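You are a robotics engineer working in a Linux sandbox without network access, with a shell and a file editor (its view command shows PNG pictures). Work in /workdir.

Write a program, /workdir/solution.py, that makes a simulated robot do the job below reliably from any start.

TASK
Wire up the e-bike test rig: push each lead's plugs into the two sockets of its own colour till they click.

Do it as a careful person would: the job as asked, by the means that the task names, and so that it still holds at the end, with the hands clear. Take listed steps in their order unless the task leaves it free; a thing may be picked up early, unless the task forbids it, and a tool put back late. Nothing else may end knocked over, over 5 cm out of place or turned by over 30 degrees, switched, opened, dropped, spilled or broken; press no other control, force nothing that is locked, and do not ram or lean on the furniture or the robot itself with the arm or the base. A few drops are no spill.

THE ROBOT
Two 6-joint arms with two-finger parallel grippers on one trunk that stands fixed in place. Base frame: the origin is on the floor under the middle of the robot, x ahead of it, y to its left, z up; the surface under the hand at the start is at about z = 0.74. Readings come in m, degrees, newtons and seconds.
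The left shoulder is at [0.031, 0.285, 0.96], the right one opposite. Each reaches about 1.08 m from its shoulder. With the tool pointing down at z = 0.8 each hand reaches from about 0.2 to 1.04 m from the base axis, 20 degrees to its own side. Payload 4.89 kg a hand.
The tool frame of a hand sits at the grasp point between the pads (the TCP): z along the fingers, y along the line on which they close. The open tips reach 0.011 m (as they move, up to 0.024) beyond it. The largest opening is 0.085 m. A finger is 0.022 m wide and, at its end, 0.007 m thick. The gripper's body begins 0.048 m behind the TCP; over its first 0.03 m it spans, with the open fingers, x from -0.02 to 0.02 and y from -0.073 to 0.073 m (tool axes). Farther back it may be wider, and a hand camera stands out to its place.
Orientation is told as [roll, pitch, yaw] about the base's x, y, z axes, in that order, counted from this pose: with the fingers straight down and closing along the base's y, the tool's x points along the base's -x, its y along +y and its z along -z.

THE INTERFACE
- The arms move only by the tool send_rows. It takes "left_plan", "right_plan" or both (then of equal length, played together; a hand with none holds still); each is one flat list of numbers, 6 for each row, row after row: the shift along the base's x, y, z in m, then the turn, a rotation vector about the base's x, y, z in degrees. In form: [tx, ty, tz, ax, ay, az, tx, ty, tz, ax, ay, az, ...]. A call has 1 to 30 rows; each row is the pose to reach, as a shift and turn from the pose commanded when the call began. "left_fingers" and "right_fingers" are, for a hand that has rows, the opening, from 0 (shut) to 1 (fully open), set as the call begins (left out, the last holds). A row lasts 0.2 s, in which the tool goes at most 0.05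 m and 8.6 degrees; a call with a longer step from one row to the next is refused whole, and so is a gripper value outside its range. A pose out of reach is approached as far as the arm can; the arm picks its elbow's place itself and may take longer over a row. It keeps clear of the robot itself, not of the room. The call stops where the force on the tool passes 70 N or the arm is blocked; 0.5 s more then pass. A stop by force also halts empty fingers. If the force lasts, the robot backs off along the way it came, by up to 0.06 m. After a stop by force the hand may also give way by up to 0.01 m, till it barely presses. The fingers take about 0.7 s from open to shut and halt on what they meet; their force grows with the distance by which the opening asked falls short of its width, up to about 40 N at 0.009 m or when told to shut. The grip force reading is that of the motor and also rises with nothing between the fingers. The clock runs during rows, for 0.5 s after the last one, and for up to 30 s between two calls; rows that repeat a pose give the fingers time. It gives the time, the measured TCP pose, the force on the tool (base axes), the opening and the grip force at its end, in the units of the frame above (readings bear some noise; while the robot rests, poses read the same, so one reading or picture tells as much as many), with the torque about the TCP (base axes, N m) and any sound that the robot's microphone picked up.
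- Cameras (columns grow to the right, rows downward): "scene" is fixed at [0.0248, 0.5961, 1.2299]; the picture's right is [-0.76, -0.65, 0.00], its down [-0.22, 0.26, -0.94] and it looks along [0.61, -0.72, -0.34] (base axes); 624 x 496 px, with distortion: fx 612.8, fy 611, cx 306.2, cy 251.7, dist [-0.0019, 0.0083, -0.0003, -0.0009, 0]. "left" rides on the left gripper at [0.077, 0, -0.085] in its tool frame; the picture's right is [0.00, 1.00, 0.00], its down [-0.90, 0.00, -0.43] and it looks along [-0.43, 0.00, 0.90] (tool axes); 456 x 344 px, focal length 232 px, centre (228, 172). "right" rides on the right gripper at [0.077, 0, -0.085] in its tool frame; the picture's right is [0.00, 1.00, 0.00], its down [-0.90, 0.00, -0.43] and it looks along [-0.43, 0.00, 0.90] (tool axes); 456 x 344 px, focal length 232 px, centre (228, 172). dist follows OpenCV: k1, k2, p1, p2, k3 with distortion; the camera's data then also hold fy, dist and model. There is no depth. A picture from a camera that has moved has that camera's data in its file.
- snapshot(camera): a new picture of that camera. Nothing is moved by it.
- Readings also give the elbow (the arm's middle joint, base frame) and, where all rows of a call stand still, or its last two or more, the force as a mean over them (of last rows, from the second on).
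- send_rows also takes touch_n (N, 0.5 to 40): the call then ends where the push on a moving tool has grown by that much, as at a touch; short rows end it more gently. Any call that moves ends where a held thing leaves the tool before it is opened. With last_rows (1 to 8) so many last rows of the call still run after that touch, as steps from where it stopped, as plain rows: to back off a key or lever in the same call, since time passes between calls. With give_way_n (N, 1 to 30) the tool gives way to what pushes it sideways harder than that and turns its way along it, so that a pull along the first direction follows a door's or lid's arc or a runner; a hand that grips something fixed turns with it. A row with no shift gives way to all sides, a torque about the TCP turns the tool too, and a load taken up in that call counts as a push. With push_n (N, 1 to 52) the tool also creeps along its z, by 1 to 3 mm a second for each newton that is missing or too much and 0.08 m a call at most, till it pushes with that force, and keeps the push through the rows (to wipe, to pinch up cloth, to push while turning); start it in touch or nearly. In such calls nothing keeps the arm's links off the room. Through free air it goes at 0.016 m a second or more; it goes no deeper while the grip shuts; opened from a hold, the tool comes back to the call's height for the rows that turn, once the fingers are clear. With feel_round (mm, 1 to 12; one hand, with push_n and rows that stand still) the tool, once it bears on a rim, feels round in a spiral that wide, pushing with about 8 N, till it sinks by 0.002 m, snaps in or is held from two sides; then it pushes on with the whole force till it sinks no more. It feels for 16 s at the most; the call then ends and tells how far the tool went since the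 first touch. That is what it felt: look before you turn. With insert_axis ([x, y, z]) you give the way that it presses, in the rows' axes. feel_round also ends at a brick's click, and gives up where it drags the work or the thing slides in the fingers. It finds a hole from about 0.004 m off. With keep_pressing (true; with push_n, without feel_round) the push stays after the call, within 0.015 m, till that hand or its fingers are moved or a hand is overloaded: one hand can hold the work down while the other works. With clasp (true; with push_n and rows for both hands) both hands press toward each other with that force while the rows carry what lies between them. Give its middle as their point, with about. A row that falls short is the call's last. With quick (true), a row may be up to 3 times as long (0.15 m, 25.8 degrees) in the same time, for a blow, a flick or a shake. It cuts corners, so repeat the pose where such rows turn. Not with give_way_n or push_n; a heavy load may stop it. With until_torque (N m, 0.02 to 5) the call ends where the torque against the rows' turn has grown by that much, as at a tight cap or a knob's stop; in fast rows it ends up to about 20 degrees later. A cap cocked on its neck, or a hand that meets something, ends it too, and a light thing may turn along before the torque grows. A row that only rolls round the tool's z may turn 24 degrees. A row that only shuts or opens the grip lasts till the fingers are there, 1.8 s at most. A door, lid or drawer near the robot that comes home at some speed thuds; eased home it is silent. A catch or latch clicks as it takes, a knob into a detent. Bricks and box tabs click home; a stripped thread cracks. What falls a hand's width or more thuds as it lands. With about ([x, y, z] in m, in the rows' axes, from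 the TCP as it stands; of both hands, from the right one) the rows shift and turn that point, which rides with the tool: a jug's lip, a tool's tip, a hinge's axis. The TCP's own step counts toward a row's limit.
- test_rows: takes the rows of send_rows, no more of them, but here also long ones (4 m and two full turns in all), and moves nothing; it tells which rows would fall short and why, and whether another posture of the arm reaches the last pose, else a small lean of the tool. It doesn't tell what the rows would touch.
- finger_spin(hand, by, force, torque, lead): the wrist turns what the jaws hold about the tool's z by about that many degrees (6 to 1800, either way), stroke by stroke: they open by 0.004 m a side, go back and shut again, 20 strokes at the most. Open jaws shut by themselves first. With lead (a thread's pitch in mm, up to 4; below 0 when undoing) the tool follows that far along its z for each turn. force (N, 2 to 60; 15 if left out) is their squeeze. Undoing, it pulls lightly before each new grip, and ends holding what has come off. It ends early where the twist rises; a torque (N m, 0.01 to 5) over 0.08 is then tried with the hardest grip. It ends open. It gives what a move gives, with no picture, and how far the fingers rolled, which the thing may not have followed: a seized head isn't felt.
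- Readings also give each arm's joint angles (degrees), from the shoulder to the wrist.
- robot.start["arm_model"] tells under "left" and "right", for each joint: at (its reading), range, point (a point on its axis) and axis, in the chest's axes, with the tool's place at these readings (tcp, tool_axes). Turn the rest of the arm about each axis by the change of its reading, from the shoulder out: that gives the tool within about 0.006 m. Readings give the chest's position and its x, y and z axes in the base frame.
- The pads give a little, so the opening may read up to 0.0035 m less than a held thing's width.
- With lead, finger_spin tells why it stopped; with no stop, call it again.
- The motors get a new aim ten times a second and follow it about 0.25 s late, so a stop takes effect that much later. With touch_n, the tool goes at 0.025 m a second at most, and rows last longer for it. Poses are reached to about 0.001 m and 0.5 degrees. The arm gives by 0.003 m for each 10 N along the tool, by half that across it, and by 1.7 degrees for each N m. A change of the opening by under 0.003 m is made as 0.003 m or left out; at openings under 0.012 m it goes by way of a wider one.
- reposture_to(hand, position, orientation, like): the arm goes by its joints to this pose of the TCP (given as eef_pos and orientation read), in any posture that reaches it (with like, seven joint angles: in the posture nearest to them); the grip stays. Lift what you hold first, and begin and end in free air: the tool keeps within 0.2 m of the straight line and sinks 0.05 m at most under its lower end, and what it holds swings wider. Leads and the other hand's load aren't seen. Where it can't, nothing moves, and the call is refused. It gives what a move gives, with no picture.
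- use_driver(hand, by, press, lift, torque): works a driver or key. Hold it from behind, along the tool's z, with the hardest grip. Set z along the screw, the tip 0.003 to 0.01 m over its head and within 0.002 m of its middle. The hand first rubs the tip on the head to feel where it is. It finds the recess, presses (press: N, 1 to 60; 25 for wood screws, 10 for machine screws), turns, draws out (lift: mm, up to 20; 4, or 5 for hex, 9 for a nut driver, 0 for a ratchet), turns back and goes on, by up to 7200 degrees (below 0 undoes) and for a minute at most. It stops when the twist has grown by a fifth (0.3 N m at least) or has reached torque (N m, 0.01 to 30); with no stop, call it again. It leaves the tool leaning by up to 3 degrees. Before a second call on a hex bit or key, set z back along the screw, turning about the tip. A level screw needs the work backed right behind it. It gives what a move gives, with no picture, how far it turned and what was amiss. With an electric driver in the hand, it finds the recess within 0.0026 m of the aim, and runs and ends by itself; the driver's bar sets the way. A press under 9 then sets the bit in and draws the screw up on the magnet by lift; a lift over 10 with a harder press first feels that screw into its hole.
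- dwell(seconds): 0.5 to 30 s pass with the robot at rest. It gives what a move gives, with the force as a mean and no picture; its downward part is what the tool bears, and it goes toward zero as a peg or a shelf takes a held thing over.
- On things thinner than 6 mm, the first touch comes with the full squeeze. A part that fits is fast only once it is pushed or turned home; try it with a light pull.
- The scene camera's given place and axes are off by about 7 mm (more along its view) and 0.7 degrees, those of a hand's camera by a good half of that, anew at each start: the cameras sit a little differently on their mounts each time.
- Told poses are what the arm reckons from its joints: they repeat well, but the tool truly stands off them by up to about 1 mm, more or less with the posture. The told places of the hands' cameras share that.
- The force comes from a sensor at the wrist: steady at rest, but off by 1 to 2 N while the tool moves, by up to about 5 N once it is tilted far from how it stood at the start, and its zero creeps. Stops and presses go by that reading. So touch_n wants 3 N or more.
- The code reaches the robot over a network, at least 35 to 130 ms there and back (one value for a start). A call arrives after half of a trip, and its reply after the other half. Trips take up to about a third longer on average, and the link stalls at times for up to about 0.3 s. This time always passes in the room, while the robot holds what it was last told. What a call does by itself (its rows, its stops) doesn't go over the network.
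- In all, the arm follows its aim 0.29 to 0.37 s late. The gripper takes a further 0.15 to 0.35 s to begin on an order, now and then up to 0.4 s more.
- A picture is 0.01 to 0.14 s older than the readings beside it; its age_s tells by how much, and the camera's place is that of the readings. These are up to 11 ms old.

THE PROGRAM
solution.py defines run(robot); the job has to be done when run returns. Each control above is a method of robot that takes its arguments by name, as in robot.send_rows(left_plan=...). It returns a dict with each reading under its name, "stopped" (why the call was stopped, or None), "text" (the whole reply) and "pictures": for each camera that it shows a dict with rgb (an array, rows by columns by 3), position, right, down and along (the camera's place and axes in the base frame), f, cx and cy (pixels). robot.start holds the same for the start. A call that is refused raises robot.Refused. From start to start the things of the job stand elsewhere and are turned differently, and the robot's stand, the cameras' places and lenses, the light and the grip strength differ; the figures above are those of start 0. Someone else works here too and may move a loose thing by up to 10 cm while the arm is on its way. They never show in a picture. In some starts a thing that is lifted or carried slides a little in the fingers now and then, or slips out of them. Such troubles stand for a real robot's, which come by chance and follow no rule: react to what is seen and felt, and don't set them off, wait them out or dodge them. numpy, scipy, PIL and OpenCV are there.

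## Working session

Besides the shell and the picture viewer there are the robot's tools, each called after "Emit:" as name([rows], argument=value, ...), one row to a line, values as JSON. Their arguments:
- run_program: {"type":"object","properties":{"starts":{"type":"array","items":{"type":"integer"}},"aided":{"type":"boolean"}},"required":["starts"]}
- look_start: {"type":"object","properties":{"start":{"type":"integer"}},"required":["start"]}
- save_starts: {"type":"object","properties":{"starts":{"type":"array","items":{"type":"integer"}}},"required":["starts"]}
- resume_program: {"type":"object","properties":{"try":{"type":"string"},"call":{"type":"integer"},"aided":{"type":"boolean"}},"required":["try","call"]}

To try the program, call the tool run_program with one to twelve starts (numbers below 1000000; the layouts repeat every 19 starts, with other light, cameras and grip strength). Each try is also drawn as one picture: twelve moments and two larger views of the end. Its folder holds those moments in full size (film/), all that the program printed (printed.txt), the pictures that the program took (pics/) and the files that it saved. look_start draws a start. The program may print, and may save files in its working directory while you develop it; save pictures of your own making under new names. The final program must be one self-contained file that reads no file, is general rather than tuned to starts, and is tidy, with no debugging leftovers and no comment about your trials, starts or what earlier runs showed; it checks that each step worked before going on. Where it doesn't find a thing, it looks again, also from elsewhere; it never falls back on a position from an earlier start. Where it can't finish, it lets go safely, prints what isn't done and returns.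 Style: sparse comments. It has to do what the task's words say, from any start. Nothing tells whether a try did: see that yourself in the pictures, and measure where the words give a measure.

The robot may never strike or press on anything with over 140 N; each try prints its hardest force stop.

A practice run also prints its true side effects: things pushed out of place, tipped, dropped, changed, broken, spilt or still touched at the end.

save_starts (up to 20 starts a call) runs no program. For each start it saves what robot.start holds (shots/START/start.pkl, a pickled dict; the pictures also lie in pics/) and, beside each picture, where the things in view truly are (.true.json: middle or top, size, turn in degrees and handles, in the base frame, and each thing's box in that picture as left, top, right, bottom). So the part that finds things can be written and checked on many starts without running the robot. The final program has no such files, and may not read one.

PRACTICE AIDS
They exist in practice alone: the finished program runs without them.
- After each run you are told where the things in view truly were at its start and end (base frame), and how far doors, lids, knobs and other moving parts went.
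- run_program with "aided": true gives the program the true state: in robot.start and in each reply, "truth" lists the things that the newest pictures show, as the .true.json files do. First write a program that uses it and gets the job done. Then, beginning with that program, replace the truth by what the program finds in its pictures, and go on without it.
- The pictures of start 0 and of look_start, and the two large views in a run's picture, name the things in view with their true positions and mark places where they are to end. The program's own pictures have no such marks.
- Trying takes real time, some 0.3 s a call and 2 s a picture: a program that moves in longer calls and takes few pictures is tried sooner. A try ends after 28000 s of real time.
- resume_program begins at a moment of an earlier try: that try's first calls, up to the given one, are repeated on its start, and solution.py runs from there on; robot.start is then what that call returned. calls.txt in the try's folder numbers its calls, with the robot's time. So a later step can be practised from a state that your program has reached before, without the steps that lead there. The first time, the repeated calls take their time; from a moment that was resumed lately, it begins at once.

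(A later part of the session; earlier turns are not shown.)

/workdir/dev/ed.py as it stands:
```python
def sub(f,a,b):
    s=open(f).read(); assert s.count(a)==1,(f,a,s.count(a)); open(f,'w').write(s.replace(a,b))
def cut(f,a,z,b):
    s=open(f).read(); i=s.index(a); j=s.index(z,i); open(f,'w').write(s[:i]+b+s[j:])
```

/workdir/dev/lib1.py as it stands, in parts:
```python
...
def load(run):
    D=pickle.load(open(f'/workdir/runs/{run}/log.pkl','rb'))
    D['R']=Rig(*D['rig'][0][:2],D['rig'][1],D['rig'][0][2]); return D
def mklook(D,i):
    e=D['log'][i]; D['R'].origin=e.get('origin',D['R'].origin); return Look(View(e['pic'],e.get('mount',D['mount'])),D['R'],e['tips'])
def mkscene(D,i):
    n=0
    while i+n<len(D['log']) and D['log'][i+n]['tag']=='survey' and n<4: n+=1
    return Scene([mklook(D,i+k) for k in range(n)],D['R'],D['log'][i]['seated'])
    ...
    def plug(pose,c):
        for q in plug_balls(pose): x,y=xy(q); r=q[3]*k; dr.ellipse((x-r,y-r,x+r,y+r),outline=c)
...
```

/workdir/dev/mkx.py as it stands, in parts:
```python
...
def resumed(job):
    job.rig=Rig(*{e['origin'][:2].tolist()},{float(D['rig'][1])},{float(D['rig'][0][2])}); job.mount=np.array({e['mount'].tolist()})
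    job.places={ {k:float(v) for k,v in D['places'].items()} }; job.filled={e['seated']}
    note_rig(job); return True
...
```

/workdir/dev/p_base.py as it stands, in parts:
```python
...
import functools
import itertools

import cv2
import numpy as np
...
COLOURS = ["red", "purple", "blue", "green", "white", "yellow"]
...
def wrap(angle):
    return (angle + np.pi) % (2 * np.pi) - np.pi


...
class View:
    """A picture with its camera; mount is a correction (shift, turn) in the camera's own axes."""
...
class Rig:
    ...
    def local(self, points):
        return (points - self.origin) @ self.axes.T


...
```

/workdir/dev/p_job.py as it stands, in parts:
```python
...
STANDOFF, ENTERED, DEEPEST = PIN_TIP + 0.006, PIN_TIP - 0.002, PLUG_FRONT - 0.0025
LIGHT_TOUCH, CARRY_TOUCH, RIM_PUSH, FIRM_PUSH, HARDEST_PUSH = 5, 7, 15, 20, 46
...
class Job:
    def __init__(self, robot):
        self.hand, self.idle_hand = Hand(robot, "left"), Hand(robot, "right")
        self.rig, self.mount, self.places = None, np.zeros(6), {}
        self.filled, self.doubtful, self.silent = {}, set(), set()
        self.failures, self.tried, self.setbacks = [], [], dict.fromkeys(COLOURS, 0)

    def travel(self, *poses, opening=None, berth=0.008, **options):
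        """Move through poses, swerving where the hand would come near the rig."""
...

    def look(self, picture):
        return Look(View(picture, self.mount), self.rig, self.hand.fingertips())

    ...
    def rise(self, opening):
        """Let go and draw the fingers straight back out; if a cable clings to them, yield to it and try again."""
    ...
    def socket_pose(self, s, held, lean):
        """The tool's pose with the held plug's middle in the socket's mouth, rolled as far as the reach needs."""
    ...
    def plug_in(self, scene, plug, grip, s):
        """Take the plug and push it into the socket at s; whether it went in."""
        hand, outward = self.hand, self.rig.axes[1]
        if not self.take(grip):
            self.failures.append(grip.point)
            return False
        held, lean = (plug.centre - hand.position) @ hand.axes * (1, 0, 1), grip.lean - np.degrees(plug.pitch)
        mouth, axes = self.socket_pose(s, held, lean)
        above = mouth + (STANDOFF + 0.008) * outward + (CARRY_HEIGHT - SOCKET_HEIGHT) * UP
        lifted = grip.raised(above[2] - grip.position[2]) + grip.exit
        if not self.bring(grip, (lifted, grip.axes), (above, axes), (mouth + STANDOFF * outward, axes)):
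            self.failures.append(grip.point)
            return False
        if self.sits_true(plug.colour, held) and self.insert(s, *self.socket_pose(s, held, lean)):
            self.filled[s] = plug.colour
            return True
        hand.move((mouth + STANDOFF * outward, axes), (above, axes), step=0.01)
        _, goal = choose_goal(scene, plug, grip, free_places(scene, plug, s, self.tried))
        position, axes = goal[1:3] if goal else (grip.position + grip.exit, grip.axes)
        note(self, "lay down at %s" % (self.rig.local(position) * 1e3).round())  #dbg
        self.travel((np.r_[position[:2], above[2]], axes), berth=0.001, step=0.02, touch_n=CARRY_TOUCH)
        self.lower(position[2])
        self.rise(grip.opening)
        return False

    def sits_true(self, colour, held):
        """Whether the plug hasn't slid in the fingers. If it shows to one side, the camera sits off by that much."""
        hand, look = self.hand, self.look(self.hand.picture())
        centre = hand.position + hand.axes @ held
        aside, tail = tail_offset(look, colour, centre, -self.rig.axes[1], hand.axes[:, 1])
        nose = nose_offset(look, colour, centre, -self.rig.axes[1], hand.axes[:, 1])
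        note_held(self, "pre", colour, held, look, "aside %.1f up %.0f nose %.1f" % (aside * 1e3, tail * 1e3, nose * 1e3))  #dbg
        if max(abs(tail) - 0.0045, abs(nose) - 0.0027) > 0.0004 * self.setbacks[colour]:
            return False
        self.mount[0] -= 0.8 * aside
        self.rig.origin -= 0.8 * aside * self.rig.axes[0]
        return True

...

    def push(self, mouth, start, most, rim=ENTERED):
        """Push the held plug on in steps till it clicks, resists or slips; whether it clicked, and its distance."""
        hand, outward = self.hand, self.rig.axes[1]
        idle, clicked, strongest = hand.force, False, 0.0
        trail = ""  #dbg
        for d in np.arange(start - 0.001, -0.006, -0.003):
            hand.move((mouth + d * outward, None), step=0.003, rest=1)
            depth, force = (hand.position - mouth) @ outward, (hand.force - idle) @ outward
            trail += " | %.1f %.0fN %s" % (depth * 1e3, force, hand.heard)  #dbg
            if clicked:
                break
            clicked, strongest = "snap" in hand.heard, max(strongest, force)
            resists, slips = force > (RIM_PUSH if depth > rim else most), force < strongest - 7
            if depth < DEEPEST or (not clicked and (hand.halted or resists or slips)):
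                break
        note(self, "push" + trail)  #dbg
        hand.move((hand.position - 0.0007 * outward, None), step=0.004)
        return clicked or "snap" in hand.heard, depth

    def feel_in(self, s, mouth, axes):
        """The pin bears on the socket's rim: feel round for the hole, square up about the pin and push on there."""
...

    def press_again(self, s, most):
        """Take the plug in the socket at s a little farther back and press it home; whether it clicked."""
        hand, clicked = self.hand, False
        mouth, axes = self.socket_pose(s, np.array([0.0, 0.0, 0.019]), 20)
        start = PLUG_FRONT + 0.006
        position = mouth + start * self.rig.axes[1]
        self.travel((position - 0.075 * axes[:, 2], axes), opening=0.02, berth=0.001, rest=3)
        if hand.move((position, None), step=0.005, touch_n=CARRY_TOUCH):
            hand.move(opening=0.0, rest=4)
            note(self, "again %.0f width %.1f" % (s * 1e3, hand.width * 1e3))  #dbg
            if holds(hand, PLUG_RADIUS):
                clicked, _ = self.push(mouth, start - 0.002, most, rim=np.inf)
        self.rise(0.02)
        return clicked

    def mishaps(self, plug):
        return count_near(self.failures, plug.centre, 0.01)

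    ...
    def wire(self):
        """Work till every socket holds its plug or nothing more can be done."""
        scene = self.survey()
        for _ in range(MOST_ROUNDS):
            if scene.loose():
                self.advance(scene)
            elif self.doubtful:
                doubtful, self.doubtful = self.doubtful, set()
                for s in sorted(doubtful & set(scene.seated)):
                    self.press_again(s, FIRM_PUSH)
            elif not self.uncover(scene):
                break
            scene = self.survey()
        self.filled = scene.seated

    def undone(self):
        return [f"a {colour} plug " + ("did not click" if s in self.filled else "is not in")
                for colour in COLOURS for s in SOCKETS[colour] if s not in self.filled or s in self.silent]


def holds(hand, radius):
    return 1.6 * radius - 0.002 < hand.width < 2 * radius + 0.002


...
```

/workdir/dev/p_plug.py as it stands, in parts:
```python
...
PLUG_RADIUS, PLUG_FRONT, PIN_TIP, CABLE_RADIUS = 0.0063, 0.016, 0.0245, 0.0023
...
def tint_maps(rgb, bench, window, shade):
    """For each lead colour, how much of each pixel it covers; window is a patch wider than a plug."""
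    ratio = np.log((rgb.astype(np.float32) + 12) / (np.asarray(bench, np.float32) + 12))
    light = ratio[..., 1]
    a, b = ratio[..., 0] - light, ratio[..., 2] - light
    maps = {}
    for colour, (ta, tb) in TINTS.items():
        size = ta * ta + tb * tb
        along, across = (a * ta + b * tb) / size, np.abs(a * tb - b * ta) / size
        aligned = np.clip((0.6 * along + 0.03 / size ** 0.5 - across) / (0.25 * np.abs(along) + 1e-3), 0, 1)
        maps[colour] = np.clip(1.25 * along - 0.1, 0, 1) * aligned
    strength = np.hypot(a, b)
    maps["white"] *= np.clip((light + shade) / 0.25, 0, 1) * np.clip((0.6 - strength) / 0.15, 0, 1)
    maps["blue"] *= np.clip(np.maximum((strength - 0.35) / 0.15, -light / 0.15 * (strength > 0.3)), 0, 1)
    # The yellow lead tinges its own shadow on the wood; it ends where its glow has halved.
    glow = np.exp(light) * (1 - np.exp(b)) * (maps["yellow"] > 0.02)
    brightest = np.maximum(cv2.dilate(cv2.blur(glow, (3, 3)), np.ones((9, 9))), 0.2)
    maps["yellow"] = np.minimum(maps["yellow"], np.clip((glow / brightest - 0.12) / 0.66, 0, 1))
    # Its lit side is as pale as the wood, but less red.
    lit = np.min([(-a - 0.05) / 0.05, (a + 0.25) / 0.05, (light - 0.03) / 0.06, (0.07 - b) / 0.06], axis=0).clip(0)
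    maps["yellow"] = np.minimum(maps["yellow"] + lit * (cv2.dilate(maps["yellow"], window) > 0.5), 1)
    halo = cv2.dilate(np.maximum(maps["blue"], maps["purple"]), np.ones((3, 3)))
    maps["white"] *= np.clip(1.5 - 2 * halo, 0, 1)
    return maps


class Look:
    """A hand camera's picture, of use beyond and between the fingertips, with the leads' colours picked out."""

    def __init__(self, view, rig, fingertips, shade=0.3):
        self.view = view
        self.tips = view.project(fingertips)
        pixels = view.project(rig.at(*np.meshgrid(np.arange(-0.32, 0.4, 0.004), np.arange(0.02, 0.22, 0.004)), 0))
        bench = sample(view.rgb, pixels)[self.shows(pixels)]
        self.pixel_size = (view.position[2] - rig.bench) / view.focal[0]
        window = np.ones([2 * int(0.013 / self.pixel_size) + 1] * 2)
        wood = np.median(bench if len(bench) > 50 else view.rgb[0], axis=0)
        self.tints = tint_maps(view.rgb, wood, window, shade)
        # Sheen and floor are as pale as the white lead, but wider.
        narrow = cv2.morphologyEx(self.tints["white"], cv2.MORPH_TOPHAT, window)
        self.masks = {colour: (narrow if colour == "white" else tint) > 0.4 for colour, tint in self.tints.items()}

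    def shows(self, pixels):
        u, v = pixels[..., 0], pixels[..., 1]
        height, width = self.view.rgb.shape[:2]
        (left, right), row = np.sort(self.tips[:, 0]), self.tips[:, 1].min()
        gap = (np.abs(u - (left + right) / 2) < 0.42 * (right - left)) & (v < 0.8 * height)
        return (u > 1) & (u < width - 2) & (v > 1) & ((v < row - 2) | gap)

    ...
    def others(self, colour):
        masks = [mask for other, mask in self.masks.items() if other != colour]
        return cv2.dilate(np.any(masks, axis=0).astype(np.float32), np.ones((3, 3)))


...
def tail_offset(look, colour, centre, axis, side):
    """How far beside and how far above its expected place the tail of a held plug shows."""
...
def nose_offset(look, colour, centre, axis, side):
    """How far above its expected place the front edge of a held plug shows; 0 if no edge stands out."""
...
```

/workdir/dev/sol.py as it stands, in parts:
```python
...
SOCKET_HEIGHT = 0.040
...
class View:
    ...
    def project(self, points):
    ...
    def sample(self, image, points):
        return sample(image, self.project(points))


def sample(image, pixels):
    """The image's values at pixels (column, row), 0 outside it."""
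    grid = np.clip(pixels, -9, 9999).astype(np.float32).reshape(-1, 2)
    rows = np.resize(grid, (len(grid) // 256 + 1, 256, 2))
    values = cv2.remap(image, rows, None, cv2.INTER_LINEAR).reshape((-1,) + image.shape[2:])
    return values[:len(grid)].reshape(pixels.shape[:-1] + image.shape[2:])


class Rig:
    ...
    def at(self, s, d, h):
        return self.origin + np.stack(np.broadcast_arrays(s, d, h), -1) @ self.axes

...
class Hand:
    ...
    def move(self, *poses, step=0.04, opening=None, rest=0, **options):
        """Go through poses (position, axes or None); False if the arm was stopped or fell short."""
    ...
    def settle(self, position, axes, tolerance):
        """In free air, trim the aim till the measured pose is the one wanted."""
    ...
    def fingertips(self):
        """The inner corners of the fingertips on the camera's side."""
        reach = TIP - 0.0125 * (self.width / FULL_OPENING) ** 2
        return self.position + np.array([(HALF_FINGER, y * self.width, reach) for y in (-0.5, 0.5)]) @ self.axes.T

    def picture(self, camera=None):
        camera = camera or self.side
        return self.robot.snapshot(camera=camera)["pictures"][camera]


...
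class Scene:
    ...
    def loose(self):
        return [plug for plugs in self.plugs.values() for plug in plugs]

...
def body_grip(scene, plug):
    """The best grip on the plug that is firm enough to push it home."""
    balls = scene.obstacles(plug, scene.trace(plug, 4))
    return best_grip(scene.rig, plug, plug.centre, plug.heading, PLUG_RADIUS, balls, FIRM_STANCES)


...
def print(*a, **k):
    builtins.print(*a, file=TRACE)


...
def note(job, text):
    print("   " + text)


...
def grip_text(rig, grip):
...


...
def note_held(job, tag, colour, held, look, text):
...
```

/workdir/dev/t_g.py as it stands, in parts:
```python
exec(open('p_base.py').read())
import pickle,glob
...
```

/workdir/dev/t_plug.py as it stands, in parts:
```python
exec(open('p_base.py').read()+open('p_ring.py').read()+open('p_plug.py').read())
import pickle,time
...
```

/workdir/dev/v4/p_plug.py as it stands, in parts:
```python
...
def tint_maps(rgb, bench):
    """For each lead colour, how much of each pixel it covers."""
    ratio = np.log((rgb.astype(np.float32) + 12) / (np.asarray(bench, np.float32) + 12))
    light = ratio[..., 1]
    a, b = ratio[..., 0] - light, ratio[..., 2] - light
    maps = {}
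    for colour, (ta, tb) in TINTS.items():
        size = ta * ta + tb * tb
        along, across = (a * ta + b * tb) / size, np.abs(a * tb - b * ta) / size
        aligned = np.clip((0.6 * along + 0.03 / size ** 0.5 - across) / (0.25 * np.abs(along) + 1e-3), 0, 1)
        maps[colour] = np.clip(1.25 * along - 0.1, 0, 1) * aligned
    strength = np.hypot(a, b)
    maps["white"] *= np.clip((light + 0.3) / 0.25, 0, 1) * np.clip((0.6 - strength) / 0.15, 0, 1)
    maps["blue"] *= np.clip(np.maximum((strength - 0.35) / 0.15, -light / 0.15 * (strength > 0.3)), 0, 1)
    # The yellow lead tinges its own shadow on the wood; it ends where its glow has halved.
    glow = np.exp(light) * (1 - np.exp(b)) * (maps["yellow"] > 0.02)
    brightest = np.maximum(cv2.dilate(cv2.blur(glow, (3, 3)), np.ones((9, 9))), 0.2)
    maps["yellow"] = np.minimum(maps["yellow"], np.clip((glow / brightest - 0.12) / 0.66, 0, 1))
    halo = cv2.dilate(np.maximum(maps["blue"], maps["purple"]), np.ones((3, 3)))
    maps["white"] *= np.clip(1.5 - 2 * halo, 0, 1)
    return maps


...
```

```bash
cd /workdir/dev; python - <<'E'
from ed import *
sub('p_job.py','''        self.failures, self.tried, self.setbacks = [], [], dict.fromkeys(COLOURS, 0)
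''','''        self.failures, self.tried, self.setbacks, self.refusals = [], [], Counter(), Counter()
''')
sub('p_base.py','import itertools\n','import itertools\nfrom collections import Counter\n')
sub('p_job.py','''    def look(self, picture):
        return Look(View(picture, self.mount), self.rig, self.hand.fingertips())''','''    def look(self, picture, shade=0.3):
        return Look(View(picture, self.mount), self.rig, self.hand.fingertips(), shade)''')
sub('p_plug.py','''    """For each lead colour, how much of each pixel it covers; window is a patch wider than a plug."""''','''    """For each lead colour, how much of each pixel it covers.

    window is a patch wider than a plug; shade tells how much darker than the bench (log) the white lead may be.
    """''')
sub('p_job.py','''        if self.sits_true(plug.colour, held) and self.insert(s, *self.socket_pose(s, held, lean)):
            self.filled[s] = plug.colour
            return True
''','''        if self.worth_pushing(plug.colour, held) and self.insert(plug.colour, s, *self.socket_pose(s, held, lean)):
            return s in self.filled
''')
cut('p_job.py','    def sits_true(','    def push(self','''    def worth_pushing(self, colour, held):
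        """False if the plug shows slid in the fingers, though every third such try is left to the sense of touch."""
        hand, look = self.hand, self.look(self.hand.picture(), shade=0.9)
        centre = hand.position + hand.axes @ held
        aside, tail = tail_offset(look, colour, centre, -self.rig.axes[1], hand.axes[:, 1])
        nose = nose_offset(look, colour, centre, -self.rig.axes[1], hand.axes[:, 1])
        note_held(self, "pre", colour, held, look, "aside %.1f up %.0f nose %.1f" % (aside * 1e3, tail * 1e3, nose * 1e3))  #dbg
        if max(abs(tail), abs(nose - tail)) > 0.0047 or abs(nose) > 0.0032:
            self.refusals[colour] += 1
            return self.refusals[colour] % 3 == 0
        # The fingers centre the plug, so if it shows to one side, it is the camera that sits off.
        self.mount[0] -= 0.8 * aside
        self.rig.origin -= 0.8 * aside * self.rig.axes[0]
        return True

    def insert(self, colour, s, mouth, axes):
        """Push the held plug home and let go of it; False, still holding it, if it didn't find the hole."""
        hand, ready = self.hand, mouth + STANDOFF * self.rig.axes[1]
        hand.move((ready, axes), rest=1)
        hand.settle(ready, axes, 0.0004)
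        clicked, depth = self.push(mouth, PLUG_FRONT, HARDEST_PUSH)
        if not clicked and depth > ENTERED:
            clicked, depth = self.feel_in(s, mouth, axes)
        if not clicked and depth > ENTERED:
            return False
        self.rise(0.02)
        self.filled[s] = colour
        self.doubtful.discard(s)
        self.clicked[s] = clicked
        for _ in range(3):
            if s in self.filled and not self.clicked[s]:
                self.press_again(s)
        return True

''')
cut('p_job.py','    def press_again(','    def mishaps','''    def press_again(self, s):
        """Take the plug in the socket at s a little farther back and press it home, or find that it isn't there."""
        hand = self.hand
        mouth, axes = self.socket_pose(s, np.array([0.0, 0.0, 0.019]), 20)
        start = PLUG_FRONT + 0.006
        position = mouth + start * self.rig.axes[1]
        self.travel((position - 0.075 * axes[:, 2], axes), opening=0.02, berth=0.001, rest=3)
        if hand.move((position, None), step=0.005, touch_n=CARRY_TOUCH):
            hand.move(opening=0.0, rest=4)
            note(self, "again %.0f width %.1f" % (s * 1e3, hand.width * 1e3))  #dbg
            if holds(hand, PLUG_RADIUS):
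                most = FIRM_PUSH if self.clicked[s] else HARDEST_PUSH
                self.clicked[s] |= self.push(mouth, start - 0.002, most, rim=np.inf)[0]
            elif hand.width < 2 * PLUG_RADIUS:
                del self.filled[s]
        self.rise(0.02)

''')
sub('p_job.py','self.filled, self.doubtful, self.silent = {}, set(), set()','self.filled, self.clicked, self.doubtful = {}, {}, set()')
sub('p_job.py','''                for s in sorted(doubtful & set(scene.seated)):
                    self.press_again(s, FIRM_PUSH)''','''                for s in sorted(doubtful & set(scene.seated)):
                    self.press_again(s)''')
sub('p_job.py','if s not in self.filled or s in self.silent]','if s not in self.filled or not self.clicked[s]]')
sub('p_plug.py','fingertips, shade=0.3):','fingertips, shade):')
sub('lib1.py',"D['R'],e['tips'])","D['R'],e['tips'],0.9 if e['tag']=='pre' else 0.3)")
sub('mkx.py',"job.filled={e['seated']}","job.filled={e['seated']}; job.clicked=dict.fromkeys(job.filled,True)")
E
python build.py; python - <<'E'
import sys; sys.path.insert(0,'/workdir/dev')
from lib1 import *
D=load('025_start106'); 
for i in range(89,93): D['log'][i]['seated']={k:v for k,v in D['log'][i]['seated'].items() if k!=-0.016}
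sc=mkscene(D,89)
for p in sc.loose():
    print(p.colour,D['R'].local(p.centre)*1e3,np.degrees(wrap(p.heading-D['R'].inward)),np.degrees(p.pitch),p.score)
    print(grip_text(sc.rig,body_grip(sc,p)))
E
```

```text
1556 lines
green [-13.256  28.248  28.   ] 15.989295434084198 2.8647889756541165 0.8652146458625793
at [-13.  28.  28.] r6 face 16 lean 15 open 19 low 20.5 entry None exit [-0.  0.] cost 1.0
```

```bash
cd /workdir/dev; cat > t_emp.py <<'E'
from lib1 import *
for f in sorted(glob.glob('/workdir/runs/02[035]_start*/log.pkl'))[int(sys.argv[1])::2]:
    run=f.split('/')[-2]; D=load(run); L=D['log']; R=D['R']; low={}; hov=[]
    idx=[i for i,e in enumerate(L) if e['tag'] in('survey','other')]
    for i in idx[-4:]+idx[len(idx)//2:len(idx)//2+4]:
        l=mklook(D,i)
        for s,c in L[i]['seated'].items():
            px=l.view.project(R.at(s,np.arange(0.018,0.034,0.002),SOCKET_HEIGHT))
            if l.shows(px).all():
                v=np.maximum(sample(l.tints[c],px),sample(l.others(c),px)).mean(); low[c]=min(low.get(c,1),v)
    print(run,' '.join('%s %.2f'%(c[:3],v) for c,v in low.items() if v<0.8),flush=True)
E
(OMP_NUM_THREADS=1 python t_emp.py 0 > /tmp/y0.txt 2>&1 &); OMP_NUM_THREADS=1 python t_emp.py 1 > /tmp/y1.txt 2>&1; sleep 8; cat /tmp/y0.txt /tmp/y1.txt | sort | awk 'NF>1'
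```

```text
020_start42 red 0.70 gre 0.78 yel 0.80
020_start44 whi 0.57 blu 0.73 pur 0.75 red 0.71
020_start45 yel 0.69
023_start53 red 0.78
023_start59 red 0.77
023_start60 gre 0.79 yel 0.74
025_start106 red 0.78
025_start64 whi 0.75
025_start67 red 0.76
025_start77 yel 0.78
```

```bash
cd /workdir; ls; ls dev; wc -l solution.py dev/p_*.py
```

```text
dev
pics
runs
shots
solution.py
start0
view
b2.py
bench.pkl
bench.py
build.py
cal.pkl
e1.py
e2.py
e3.py
e4.py
e5.py
e6.py
e7.py
e8.py
ed.py
held.pkl
inj.py
inj2.py
lib0.py
lib1.py
loc.py
logmont.py
mkbench.py
mkresume.py
mkx.py
mont.py
nose.pkl
odd.py
p_base.py
p_dbg.py
p_hand.py
p_job.py
p_plan.py
p_plug.py
p_ring.py
pm.py
rect.py
resume.py
scene.py
second.pkl
slides.py
sol.py
sol_old.py
t_cal.py
t_cmp.py
t_col.py
t_emp.py
t_g.py
t_gl.py
t_held.py
t_held2.py
t_high.py
t_len.py
t_nose.py
t_plan.py
t_plug.py
t_pre.py
t_prof.py
t_reach.py
t_rig.py
t_scene.py
t_seat.py
t_seat2.py
t_second.py
t_shift.py
t_so.py
t_so2.py
t_so3.py
t_tab.py
t_tilt.py
t_w.py
t_w2.py
t_y.py
t_y2.py
t_yy.py
tri.py
v1
v2
v3
v4
x0.py
x1.py
  1556 solution.py
   126 dev/p_base.py
   113 dev/p_dbg.py
   113 dev/p_hand.py
   380 dev/p_job.py
   438 dev/p_plan.py
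   319 dev/p_plug.py
    67 dev/p_ring.py
  3112 total
```

```bash
cd /workdir/dev; cat p_job.py
```

```text
# Places for the hand's camera: s, d, h, then the tool's lean and turn in degrees.
OVERVIEW = (0.0, 0.30, 0.34, 20, 0)
RING_VIEWS = [(-0.22, 0.19, 0.12, 45, 0), (-0.10, 0.16, 0.12, 45, 35), (0.0, 0.15, 0.17, 20, 0),
              (0.10, 0.16, 0.12, 45, -35), (0.22, 0.19, 0.12, 45, 0)]
LEAD_VIEWS = [(-0.22, 0.185, 0.28, 0, 0), (-0.10, 0.30, 0.24, 22, 0), (0.12, 0.185, 0.28, 0, 0),
              (0.22, 0.29, 0.22, 22, 0)]
OTHER_VIEWS = [(-0.26, 0.28, 0.24, 15, 0), (-0.12, 0.17, 0.22, 0, 0), (0.0, 0.30, 0.22, 22, 0),
               (0.08, 0.17, 0.22, 0, 0), (0.24, 0.24, 0.25, 10, 0)]
CARRY_HEIGHT, FREE_HEIGHT = 0.066, 0.16
# Distances of a held plug's middle from the face: ready, pin in the hole, and fingertips about to meet the face.
STANDOFF, ENTERED, DEEPEST = PIN_TIP + 0.006, PIN_TIP - 0.002, PLUG_FRONT - 0.0025
LIGHT_TOUCH, CARRY_TOUCH, RIM_PUSH, FIRM_PUSH, HARDEST_PUSH = 5, 7, 15, 20, 46
MOST_ROUNDS = 45


class Job:
    def __init__(self, robot):
        self.hand, self.idle_hand = Hand(robot, "left"), Hand(robot, "right")
        self.rig, self.mount, self.places = None, np.zeros(6), {}
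        self.filled, self.clicked, self.doubtful = {}, {}, set()
        self.failures, self.tried, self.setbacks, self.refusals = [], [], Counter(), Counter()

    def travel(self, *poses, opening=None, berth=0.008, **options):
        """Move through poses, swerving where the hand would come near the rig."""
        hand, path = self.hand, [(self.hand.aim, self.hand.aim_axes)]
        for pose in poses:
            path += between(path[-1], pose, 0.035)
        width = max(hand.width, opening or 0)
        swerved = [(p + self.rig.axes[1] * max(berth - rig_clearance(self.rig, p, r, width), 0), r) for p, r in path]
        return hand.move(*swerved[1:], opening=opening, **options)

    def go_to_view(self, s, d, h, lean, turn):
        axes = tool_axes(self.rig.inward + np.radians(turn), lean)
        position = within_reach(self.rig.at(s, d, h) - axes @ CAMERA_ON_TOOL, axes)
        self.travel((position, axes), opening=FULL_OPENING, berth=0.03, rest=1)

    def picture_from(self, *place):
        self.go_to_view(*place)
        return self.hand.picture()

    def look(self, picture, shade=0.3):
        return Look(View(picture, self.mount), self.rig, self.hand.fingertips(), shade)

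    def locate_rig(self):
        """Find the rig roughly, then measure it and the hand camera's seat from the rings; False if not found."""
        self.idle_hand.move((np.array([0.42, -0.60, 1.20]), None))
        for lookout in (None, (0.45, 0.25, -70), (0.65, 0.2, -90), (0.35, 0.15, -30)):
            if lookout:
                self.hand.move((np.array([*lookout[:2], 1.1]), tool_axes(np.radians(lookout[2]), 15)), rest=1)
            score, self.rig = search_rig(View(self.hand.picture(None if lookout else "scene")))
            if score < 0.2:
                continue
            pictures = [self.picture_from(*OVERVIEW)]
            score, self.rig = search_rig(View(pictures[0]))
            if score < 0.2:
                continue
            pictures += [self.picture_from(*place) for place in RING_VIEWS]
            measured = calibrate(pictures, self.rig)
            if measured:
                self.rig, self.mount, places = measured
                self.places = dict(zip([s for colour in COLOURS for s in SOCKETS[colour]], places))
                note_rig(self)  #dbg
                return True
            self.go_to_view(*OVERVIEW)
        return False

    def survey(self):
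        """Look over the leads, and again from elsewhere if a plug is missing."""
        scenes = []
        for views in (LEAD_VIEWS, OTHER_VIEWS):
            looks = []
            for place in views[::-1] if self.rig.local(self.hand.position)[0] > 0 else views:
                looks.append(self.look(self.picture_from(*place)))
                note_look(self, "survey" if views is LEAD_VIEWS else "other", looks[-1])  #dbg
            scenes.append(Scene(looks, self.rig, self.filled))
            note_scene(self, scenes[-1])  #dbg
            if not scenes[-1].missing():
                self.filled = dict(scenes[-1].seated)
                break
        return max(scenes, key=lambda scene: len(scene.loose()) + len(scene.seated))

    def look_closer(self, scene, plug):
        """The plug as seen again from just above it, or None if it no longer lies there."""
        heading = self.rig.inward + np.clip(wrap(plug.heading - self.rig.inward), -1.3, 1.3)
        axes = tool_axes(heading, 15)
        position = within_reach(plug.centre - 0.095 * axes[:, 2], axes)
        self.travel((position + 0.03 * UP, axes), (position, axes), opening=0.05, rest=1)
        look = self.look(self.hand.picture())
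        note_look(self, "hover", look)  #dbg
        return scene.refine(look, plug)

    def doubt_all(self):
        """A cable may have been tugged: every plug that is in by now is to be pressed once more."""
        self.doubtful.update(self.filled)

    def rise(self, opening):
        """Let go and draw the fingers straight back out; if a cable clings to them, yield to it and try again."""
        hand = self.hand
        hand.move(opening=opening, rest=3)
        idle, bottom, axes = hand.force, hand.aim[2], hand.aim_axes
        for limit in LIGHT_TOUCH * np.array([1, 1, 2, 3, 5]):
            lift = axes[:, 2] * max(self.rig.bench + FREE_HEIGHT - hand.aim[2], 0.01) / axes[2, 2]
            if self.travel((within_reach(hand.aim + lift, axes), axes), berth=0.001, step=0.005, touch_n=int(limit)):
                return
            self.doubt_all()
            pull = hand.force - idle
            slack = hand.aim + 0.04 * pull / max(np.linalg.norm(pull), LIGHT_TOUCH)
            self.travel((np.r_[slack[:2], max(slack[2], bottom)], axes), berth=0.001, step=0.005, touch_n=CARRY_TOUCH)

    def take(self, grip):
        """Close the fingers at the grip; whether they hold one thing of the expected width. If not, they leave."""
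        hand, shoulders = self.hand, grip.entry is not None
        entry = grip.entry if shoulders else 0.0
        above = grip.raised(ENTRY_HEIGHT) + entry
        if not self.travel((above, grip.axes), berth=0.001, rest=2, opening=0.0 if shoulders else grip.opening):
            return False
        hand.settle(above, grip.axes, 0.0008)
        careful = dict(step=0.005, touch_n=LIGHT_TOUCH)
        if shoulders:
            hover = grip.raised(grip.over)
            if not (hand.move((hover + entry, None), **careful) and hand.move((hover, None), **careful)):
                note_look(self, "blocked", self.look(hand.picture()))  #dbg
                self.doubt_all()
                hand.move((np.r_[(hover + entry)[:2], hand.aim[2]], None), **careful)
                self.rise(0.0)
                return False
            hand.move(opening=grip.opening, rest=3)
        hand.move((grip.position, None), **careful)
        short = hand.position[2] - grip.position[2]
        if short < 0.0025:
            hand.move(opening=0.0, rest=4)
            note(self, "short %.1f width %.1f" % (short * 1e3, hand.width * 1e3))  #dbg
            if holds(hand, grip.radius):
                return True
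        else:
            self.doubt_all()
        note(self, "not taken, short %.1f" % (short * 1e3))  #dbg
        note_look(self, "blocked", self.look(hand.picture()))  #dbg
        self.rise(grip.opening)
        return False

    def bring(self, grip, *poses):
        """Carry what is held out from among the cables and through poses; if it snags or slips, give it up."""
        hand = self.hand
        lifted = grip.raised(CLEAR_LIFT)
        path = [(lifted, grip.axes), (lifted + grip.exit, grip.axes), *poses]
        if self.travel(*path, berth=0.001, step=0.02, touch_n=CARRY_TOUCH, rest=1) and holds(hand, grip.radius):
            return True
        note(self, "bring failed at %s w %.1f" % (self.rig.local(hand.position), hand.width * 1e3))  #dbg
        note_look(self, "snag", self.look(hand.picture()))  #dbg
        if holds(hand, grip.radius):
            self.doubt_all()
            legs = [np.linspace(a[0], b[0], 20) for a, b in zip(path, path[1:])]
            leg = np.argmin([np.linalg.norm(points - hand.position, axis=1).min() for points in legs])
            self.travel(*path[leg:0:-1], berth=0.001, step=0.02, touch_n=2 * CARRY_TOUCH)
            self.lower(grip.position[2])
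        self.rise(grip.opening)
        return False

    def lower(self, level):
        hand = self.hand
        hand.move((np.r_[hand.aim[:2], level + 0.001], None), step=0.005, touch_n=LIGHT_TOUCH)

    def shift_plug(self, grip, goal):
        """Bring a plug that can't be taken for good where it lies to a free place."""
        place, position, axes, lift = goal
        note_grip(self, "shift to %s turn %.0f lift %.0f" % ((self.rig.local(place) * 1e3).round()[:2], np.degrees(Rotation.from_matrix(axes @ grip.axes.T).as_rotvec()[2]), lift * 1e3), grip)  #dbg
        lifted = grip.raised(max(position[2] + lift - grip.position[2], CLEAR_LIFT)) + grip.exit
        if self.take(grip) and self.bring(grip, (lifted, grip.axes), (np.r_[position[:2], lifted[2]], axes)):
            self.tried.append(place)
            self.lower(position[2])
            note_look(self, "shifted", self.look(self.hand.picture()))  #dbg
            self.rise(grip.opening)
        else:
            self.failures.append(grip.point)

    def socket_pose(self, s, held, lean):
        """The tool's pose with the held plug's middle in the socket's mouth, rolled as far as the reach needs."""
        for roll in range(0, 46, 5):
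            axes = tool_axes(self.rig.inward, lean, roll)
            mouth = self.rig.at(self.places[s], 0, SOCKET_HEIGHT) - axes @ held
            if stretch(mouth + (CARRY_HEIGHT - SOCKET_HEIGHT) * UP, axes) < LONGEST_STRETCH:
                break
        return mouth, axes

    def plug_in(self, scene, plug, grip, s):
        """Take the plug and push it into the socket at s; whether it went in."""
        hand, outward = self.hand, self.rig.axes[1]
        if not self.take(grip):
            self.failures.append(grip.point)
            return False
        held, lean = (plug.centre - hand.position) @ hand.axes * (1, 0, 1), grip.lean - np.degrees(plug.pitch)
        mouth, axes = self.socket_pose(s, held, lean)
        above = mouth + (STANDOFF + 0.008) * outward + (CARRY_HEIGHT - SOCKET_HEIGHT) * UP
        lifted = grip.raised(above[2] - grip.position[2]) + grip.exit
        if not self.bring(grip, (lifted, grip.axes), (above, axes), (mouth + STANDOFF * outward, axes)):
            self.failures.append(grip.point)
            return False
        if self.worth_pushing(plug.colour, held) and self.insert(plug.colour, s, *self.socket_pose(s, held, lean)):
            return s in self.filled
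        hand.move((mouth + STANDOFF * outward, axes), (above, axes), step=0.01)
        _, goal = choose_goal(scene, plug, grip, free_places(scene, plug, s, self.tried))
        position, axes = goal[1:3] if goal else (grip.position + grip.exit, grip.axes)
        note(self, "lay down at %s" % (self.rig.local(position) * 1e3).round())  #dbg
        self.travel((np.r_[position[:2], above[2]], axes), berth=0.001, step=0.02, touch_n=CARRY_TOUCH)
        self.lower(position[2])
        self.rise(grip.opening)
        return False

    def worth_pushing(self, colour, held):
        """False if the plug shows slid in the fingers, though every third such try is left to the sense of touch."""
        hand, look = self.hand, self.look(self.hand.picture(), shade=0.9)
        centre = hand.position + hand.axes @ held
        aside, tail = tail_offset(look, colour, centre, -self.rig.axes[1], hand.axes[:, 1])
        nose = nose_offset(look, colour, centre, -self.rig.axes[1], hand.axes[:, 1])
        note_held(self, "pre", colour, held, look, "aside %.1f up %.0f nose %.1f" % (aside * 1e3, tail * 1e3, nose * 1e3))  #dbg
        if max(abs(tail), abs(nose - tail)) > 0.0047 or abs(nose) > 0.0032:
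            self.refusals[colour] += 1
            return self.refusals[colour] % 3 == 0
        # The fingers centre the plug, so if it shows to one side, it is the camera that sits off.
        self.mount[0] -= 0.8 * aside
        self.rig.origin -= 0.8 * aside * self.rig.axes[0]
        return True

    def insert(self, colour, s, mouth, axes):
        """Push the held plug home and let go of it; False, still holding it, if it didn't find the hole."""
        hand, ready = self.hand, mouth + STANDOFF * self.rig.axes[1]
        hand.move((ready, axes), rest=1)
        hand.settle(ready, axes, 0.0004)
        clicked, depth = self.push(mouth, PLUG_FRONT, HARDEST_PUSH)
        if not clicked and depth > ENTERED:
            clicked, depth = self.feel_in(s, mouth, axes)
        if not clicked and depth > ENTERED:
            return False
        self.rise(0.02)
        self.filled[s] = colour
        self.doubtful.discard(s)
        self.clicked[s] = clicked
        for _ in range(3):
            if s in self.filled and not self.clicked[s]:
                self.press_again(s)
        return True

    def push(self, mouth, start, most, rim=ENTERED):
        """Push the held plug on in steps till it clicks, resists or slips; whether it clicked, and its distance."""
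        hand, outward = self.hand, self.rig.axes[1]
        idle, clicked, strongest = hand.force, False, 0.0
        trail = ""  #dbg
        for d in np.arange(start - 0.001, -0.006, -0.003):
            hand.move((mouth + d * outward, None), step=0.003, rest=1)
            depth, force = (hand.position - mouth) @ outward, (hand.force - idle) @ outward
            trail += " | %.1f %.0fN %s" % (depth * 1e3, force, hand.heard)  #dbg
            if clicked:
                break
            clicked, strongest = "snap" in hand.heard, max(strongest, force)
            resists, slips = force > (RIM_PUSH if depth > rim else most), force < strongest - 7
            if depth < DEEPEST or (not clicked and (hand.halted or resists or slips)):
                break
        note(self, "push" + trail)  #dbg
        hand.move((hand.position - 0.0007 * outward, None), step=0.004)
        return clicked or "snap" in hand.heard, depth

    def feel_in(self, s, mouth, axes):
        """The pin bears on the socket's rim: feel round for the hole, square up about the pin and push on there."""
        hand, outward = self.hand, self.rig.axes[1]
        pin = (self.rig.at(self.places[s], -PIN_TIP, SOCKET_HEIGHT) - mouth) @ axes
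        hand.shift(0.0015 * outward)
        hand.move(rest=2, push_n=12, feel_round=6, insert_axis=(-outward).tolist())
        hand.aim, hand.aim_axes = hand.position, hand.axes
        snapped, position = "snap" in hand.heard, hand.position + (hand.axes - axes) @ pin
        note(self, "feel %s %s %s: %s" % (self.rig.axes @ (position - mouth) * 1e3, hand.heard, hand.reply["left_orientation"], hand.reply["text"][-330:].replace("\n", " ")))  #dbg
        hand.move((position, axes))
        depth = (position - mouth) @ outward
        clicked, depth = self.push(position - depth * outward, depth - 0.003, FIRM_PUSH if snapped else HARDEST_PUSH)
        return clicked or snapped, depth

    def press_again(self, s):
        """Take the plug in the socket at s a little farther back and press it home, or find that it isn't there."""
        hand = self.hand
        mouth, axes = self.socket_pose(s, np.array([0.0, 0.0, 0.019]), 20)
        start = PLUG_FRONT + 0.006
        position = mouth + start * self.rig.axes[1]
        self.travel((position - 0.075 * axes[:, 2], axes), opening=0.02, berth=0.001, rest=3)
        if hand.move((position, None), step=0.005, touch_n=CARRY_TOUCH):
            hand.move(opening=0.0, rest=4)
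            note(self, "again %.0f width %.1f" % (s * 1e3, hand.width * 1e3))  #dbg
            if holds(hand, PLUG_RADIUS):
                most = FIRM_PUSH if self.clicked[s] else HARDEST_PUSH
                self.clicked[s] |= self.push(mouth, start - 0.002, most, rim=np.inf)[0]
            elif hand.width < 2 * PLUG_RADIUS:
                del self.filled[s]
        self.rise(0.02)

    def mishaps(self, plug):
        return count_near(self.failures, plug.centre, 0.01)

    def appraise(self, scene, plug, s):
        """The best firm grip on the plug, and how much speaks against bringing it straight to the socket at s."""
        grip = body_grip(scene, plug)
        if not grip:
            return None, np.inf
        caught = scene.caught(plug, grip, s) * max(BLOCKED - self.setbacks[plug.colour], 3)
        return grip, grip.cost + caught + SHUN * self.mishaps(plug)

    def advance(self, scene):
        """Plug in the plug that makes the least trouble, or shift it to where it can be taken, or put it off."""
        options = [(trouble + self.setbacks[plug.colour]
                    + 0.6 * min(self.appraise(scene, plug, s)[1], BLOCKED * (1 + 2 * self.mishaps(plug))), s, plug)
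                   for trouble, plug, s in rank_openings(scene)]
        _, s, rough = min(options, key=lambda option: option[0])
        plug = self.look_closer(scene, rough)
        note_plug(self, ("" if plug else "GONE ") + "to %.0f [%s]" % (s * 1e3, " ".join("%s%.0f" % (p.colour[0], c) for c, _, p in options)), plug or rough)  #dbg
        if plug:
            grip, effort = self.appraise(scene, plug, s)
            plan = plan_shift(scene, plug, s, self.failures, self.tried) if effort > BLOCKED / 2 else None
            shifting = plan and plan[0] < 2 * effort - 6
            note_grip(self, "body %.1f %s%s" % (effort, grip and "".join(c[0] for c in scene.arcs_over(plug, grip)), " plan %.1f" % plan[0] if plan else ""), grip)  #dbg
            if (plan[0] if shifting else effort) > 2 * BLOCKED * (1 + self.mishaps(plug)):
                note(self, "put off (fail)")  #dbg
                self.failures.append(plug.centre)
            elif shifting:
                self.shift_plug(*plan[1:])
            elif self.plug_in(scene, plug, grip, s):
                return
        self.setbacks[rough.colour] += 1

    def uncover(self, scene):
        """Move the cable of a plug that doesn't show, so that it comes into view; False if there is no way to."""
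        for colour in scene.missing():
            plug = scene.presumed(colour)
            plan = plug and plan_shift(scene, plug, scene.vacant[colour][0], self.failures, self.tried)
            if plan:
                note_plug(self, "UNCOVER to 0", plug)  #dbg
                self.shift_plug(*plan[1:])
                return True
        return False

    def wire(self):
        """Work till every socket holds its plug or nothing more can be done."""
        scene = self.survey()
        for _ in range(MOST_ROUNDS):
            if scene.loose():
                self.advance(scene)
            elif self.doubtful:
                doubtful, self.doubtful = self.doubtful, set()
                for s in sorted(doubtful & set(scene.seated)):
                    self.press_again(s)
            elif not self.uncover(scene):
                break
            scene = self.survey()
        self.filled = scene.seated

    def undone(self):
        return [f"a {colour} plug " + ("did not click" if s in self.filled else "is not in")
                for colour in COLOURS for s in SOCKETS[colour] if s not in self.filled or not self.clicked[s]]


def holds(hand, radius):
    return 1.6 * radius - 0.002 < hand.width < 2 * radius + 0.002


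def within_reach(position, axes):
    while stretch(position, axes) > LONGEST_STRETCH:
        position = position + 0.02 * (SHOULDER - position) * (1, 1, 0)
    return position


def run(robot):
    job = Job(robot)
    if not job.locate_rig():
        print("Not done: the rig's sockets were not found, so nothing is plugged in.")
        return
    try:
        job.wire()
    except robot.Refused as refusal:
        print("A move was refused:", refusal)
        job.rise(0.02)
    print("Not done: " + "; ".join(job.undone()) if job.undone() else "All twelve plugs have clicked home.")
```

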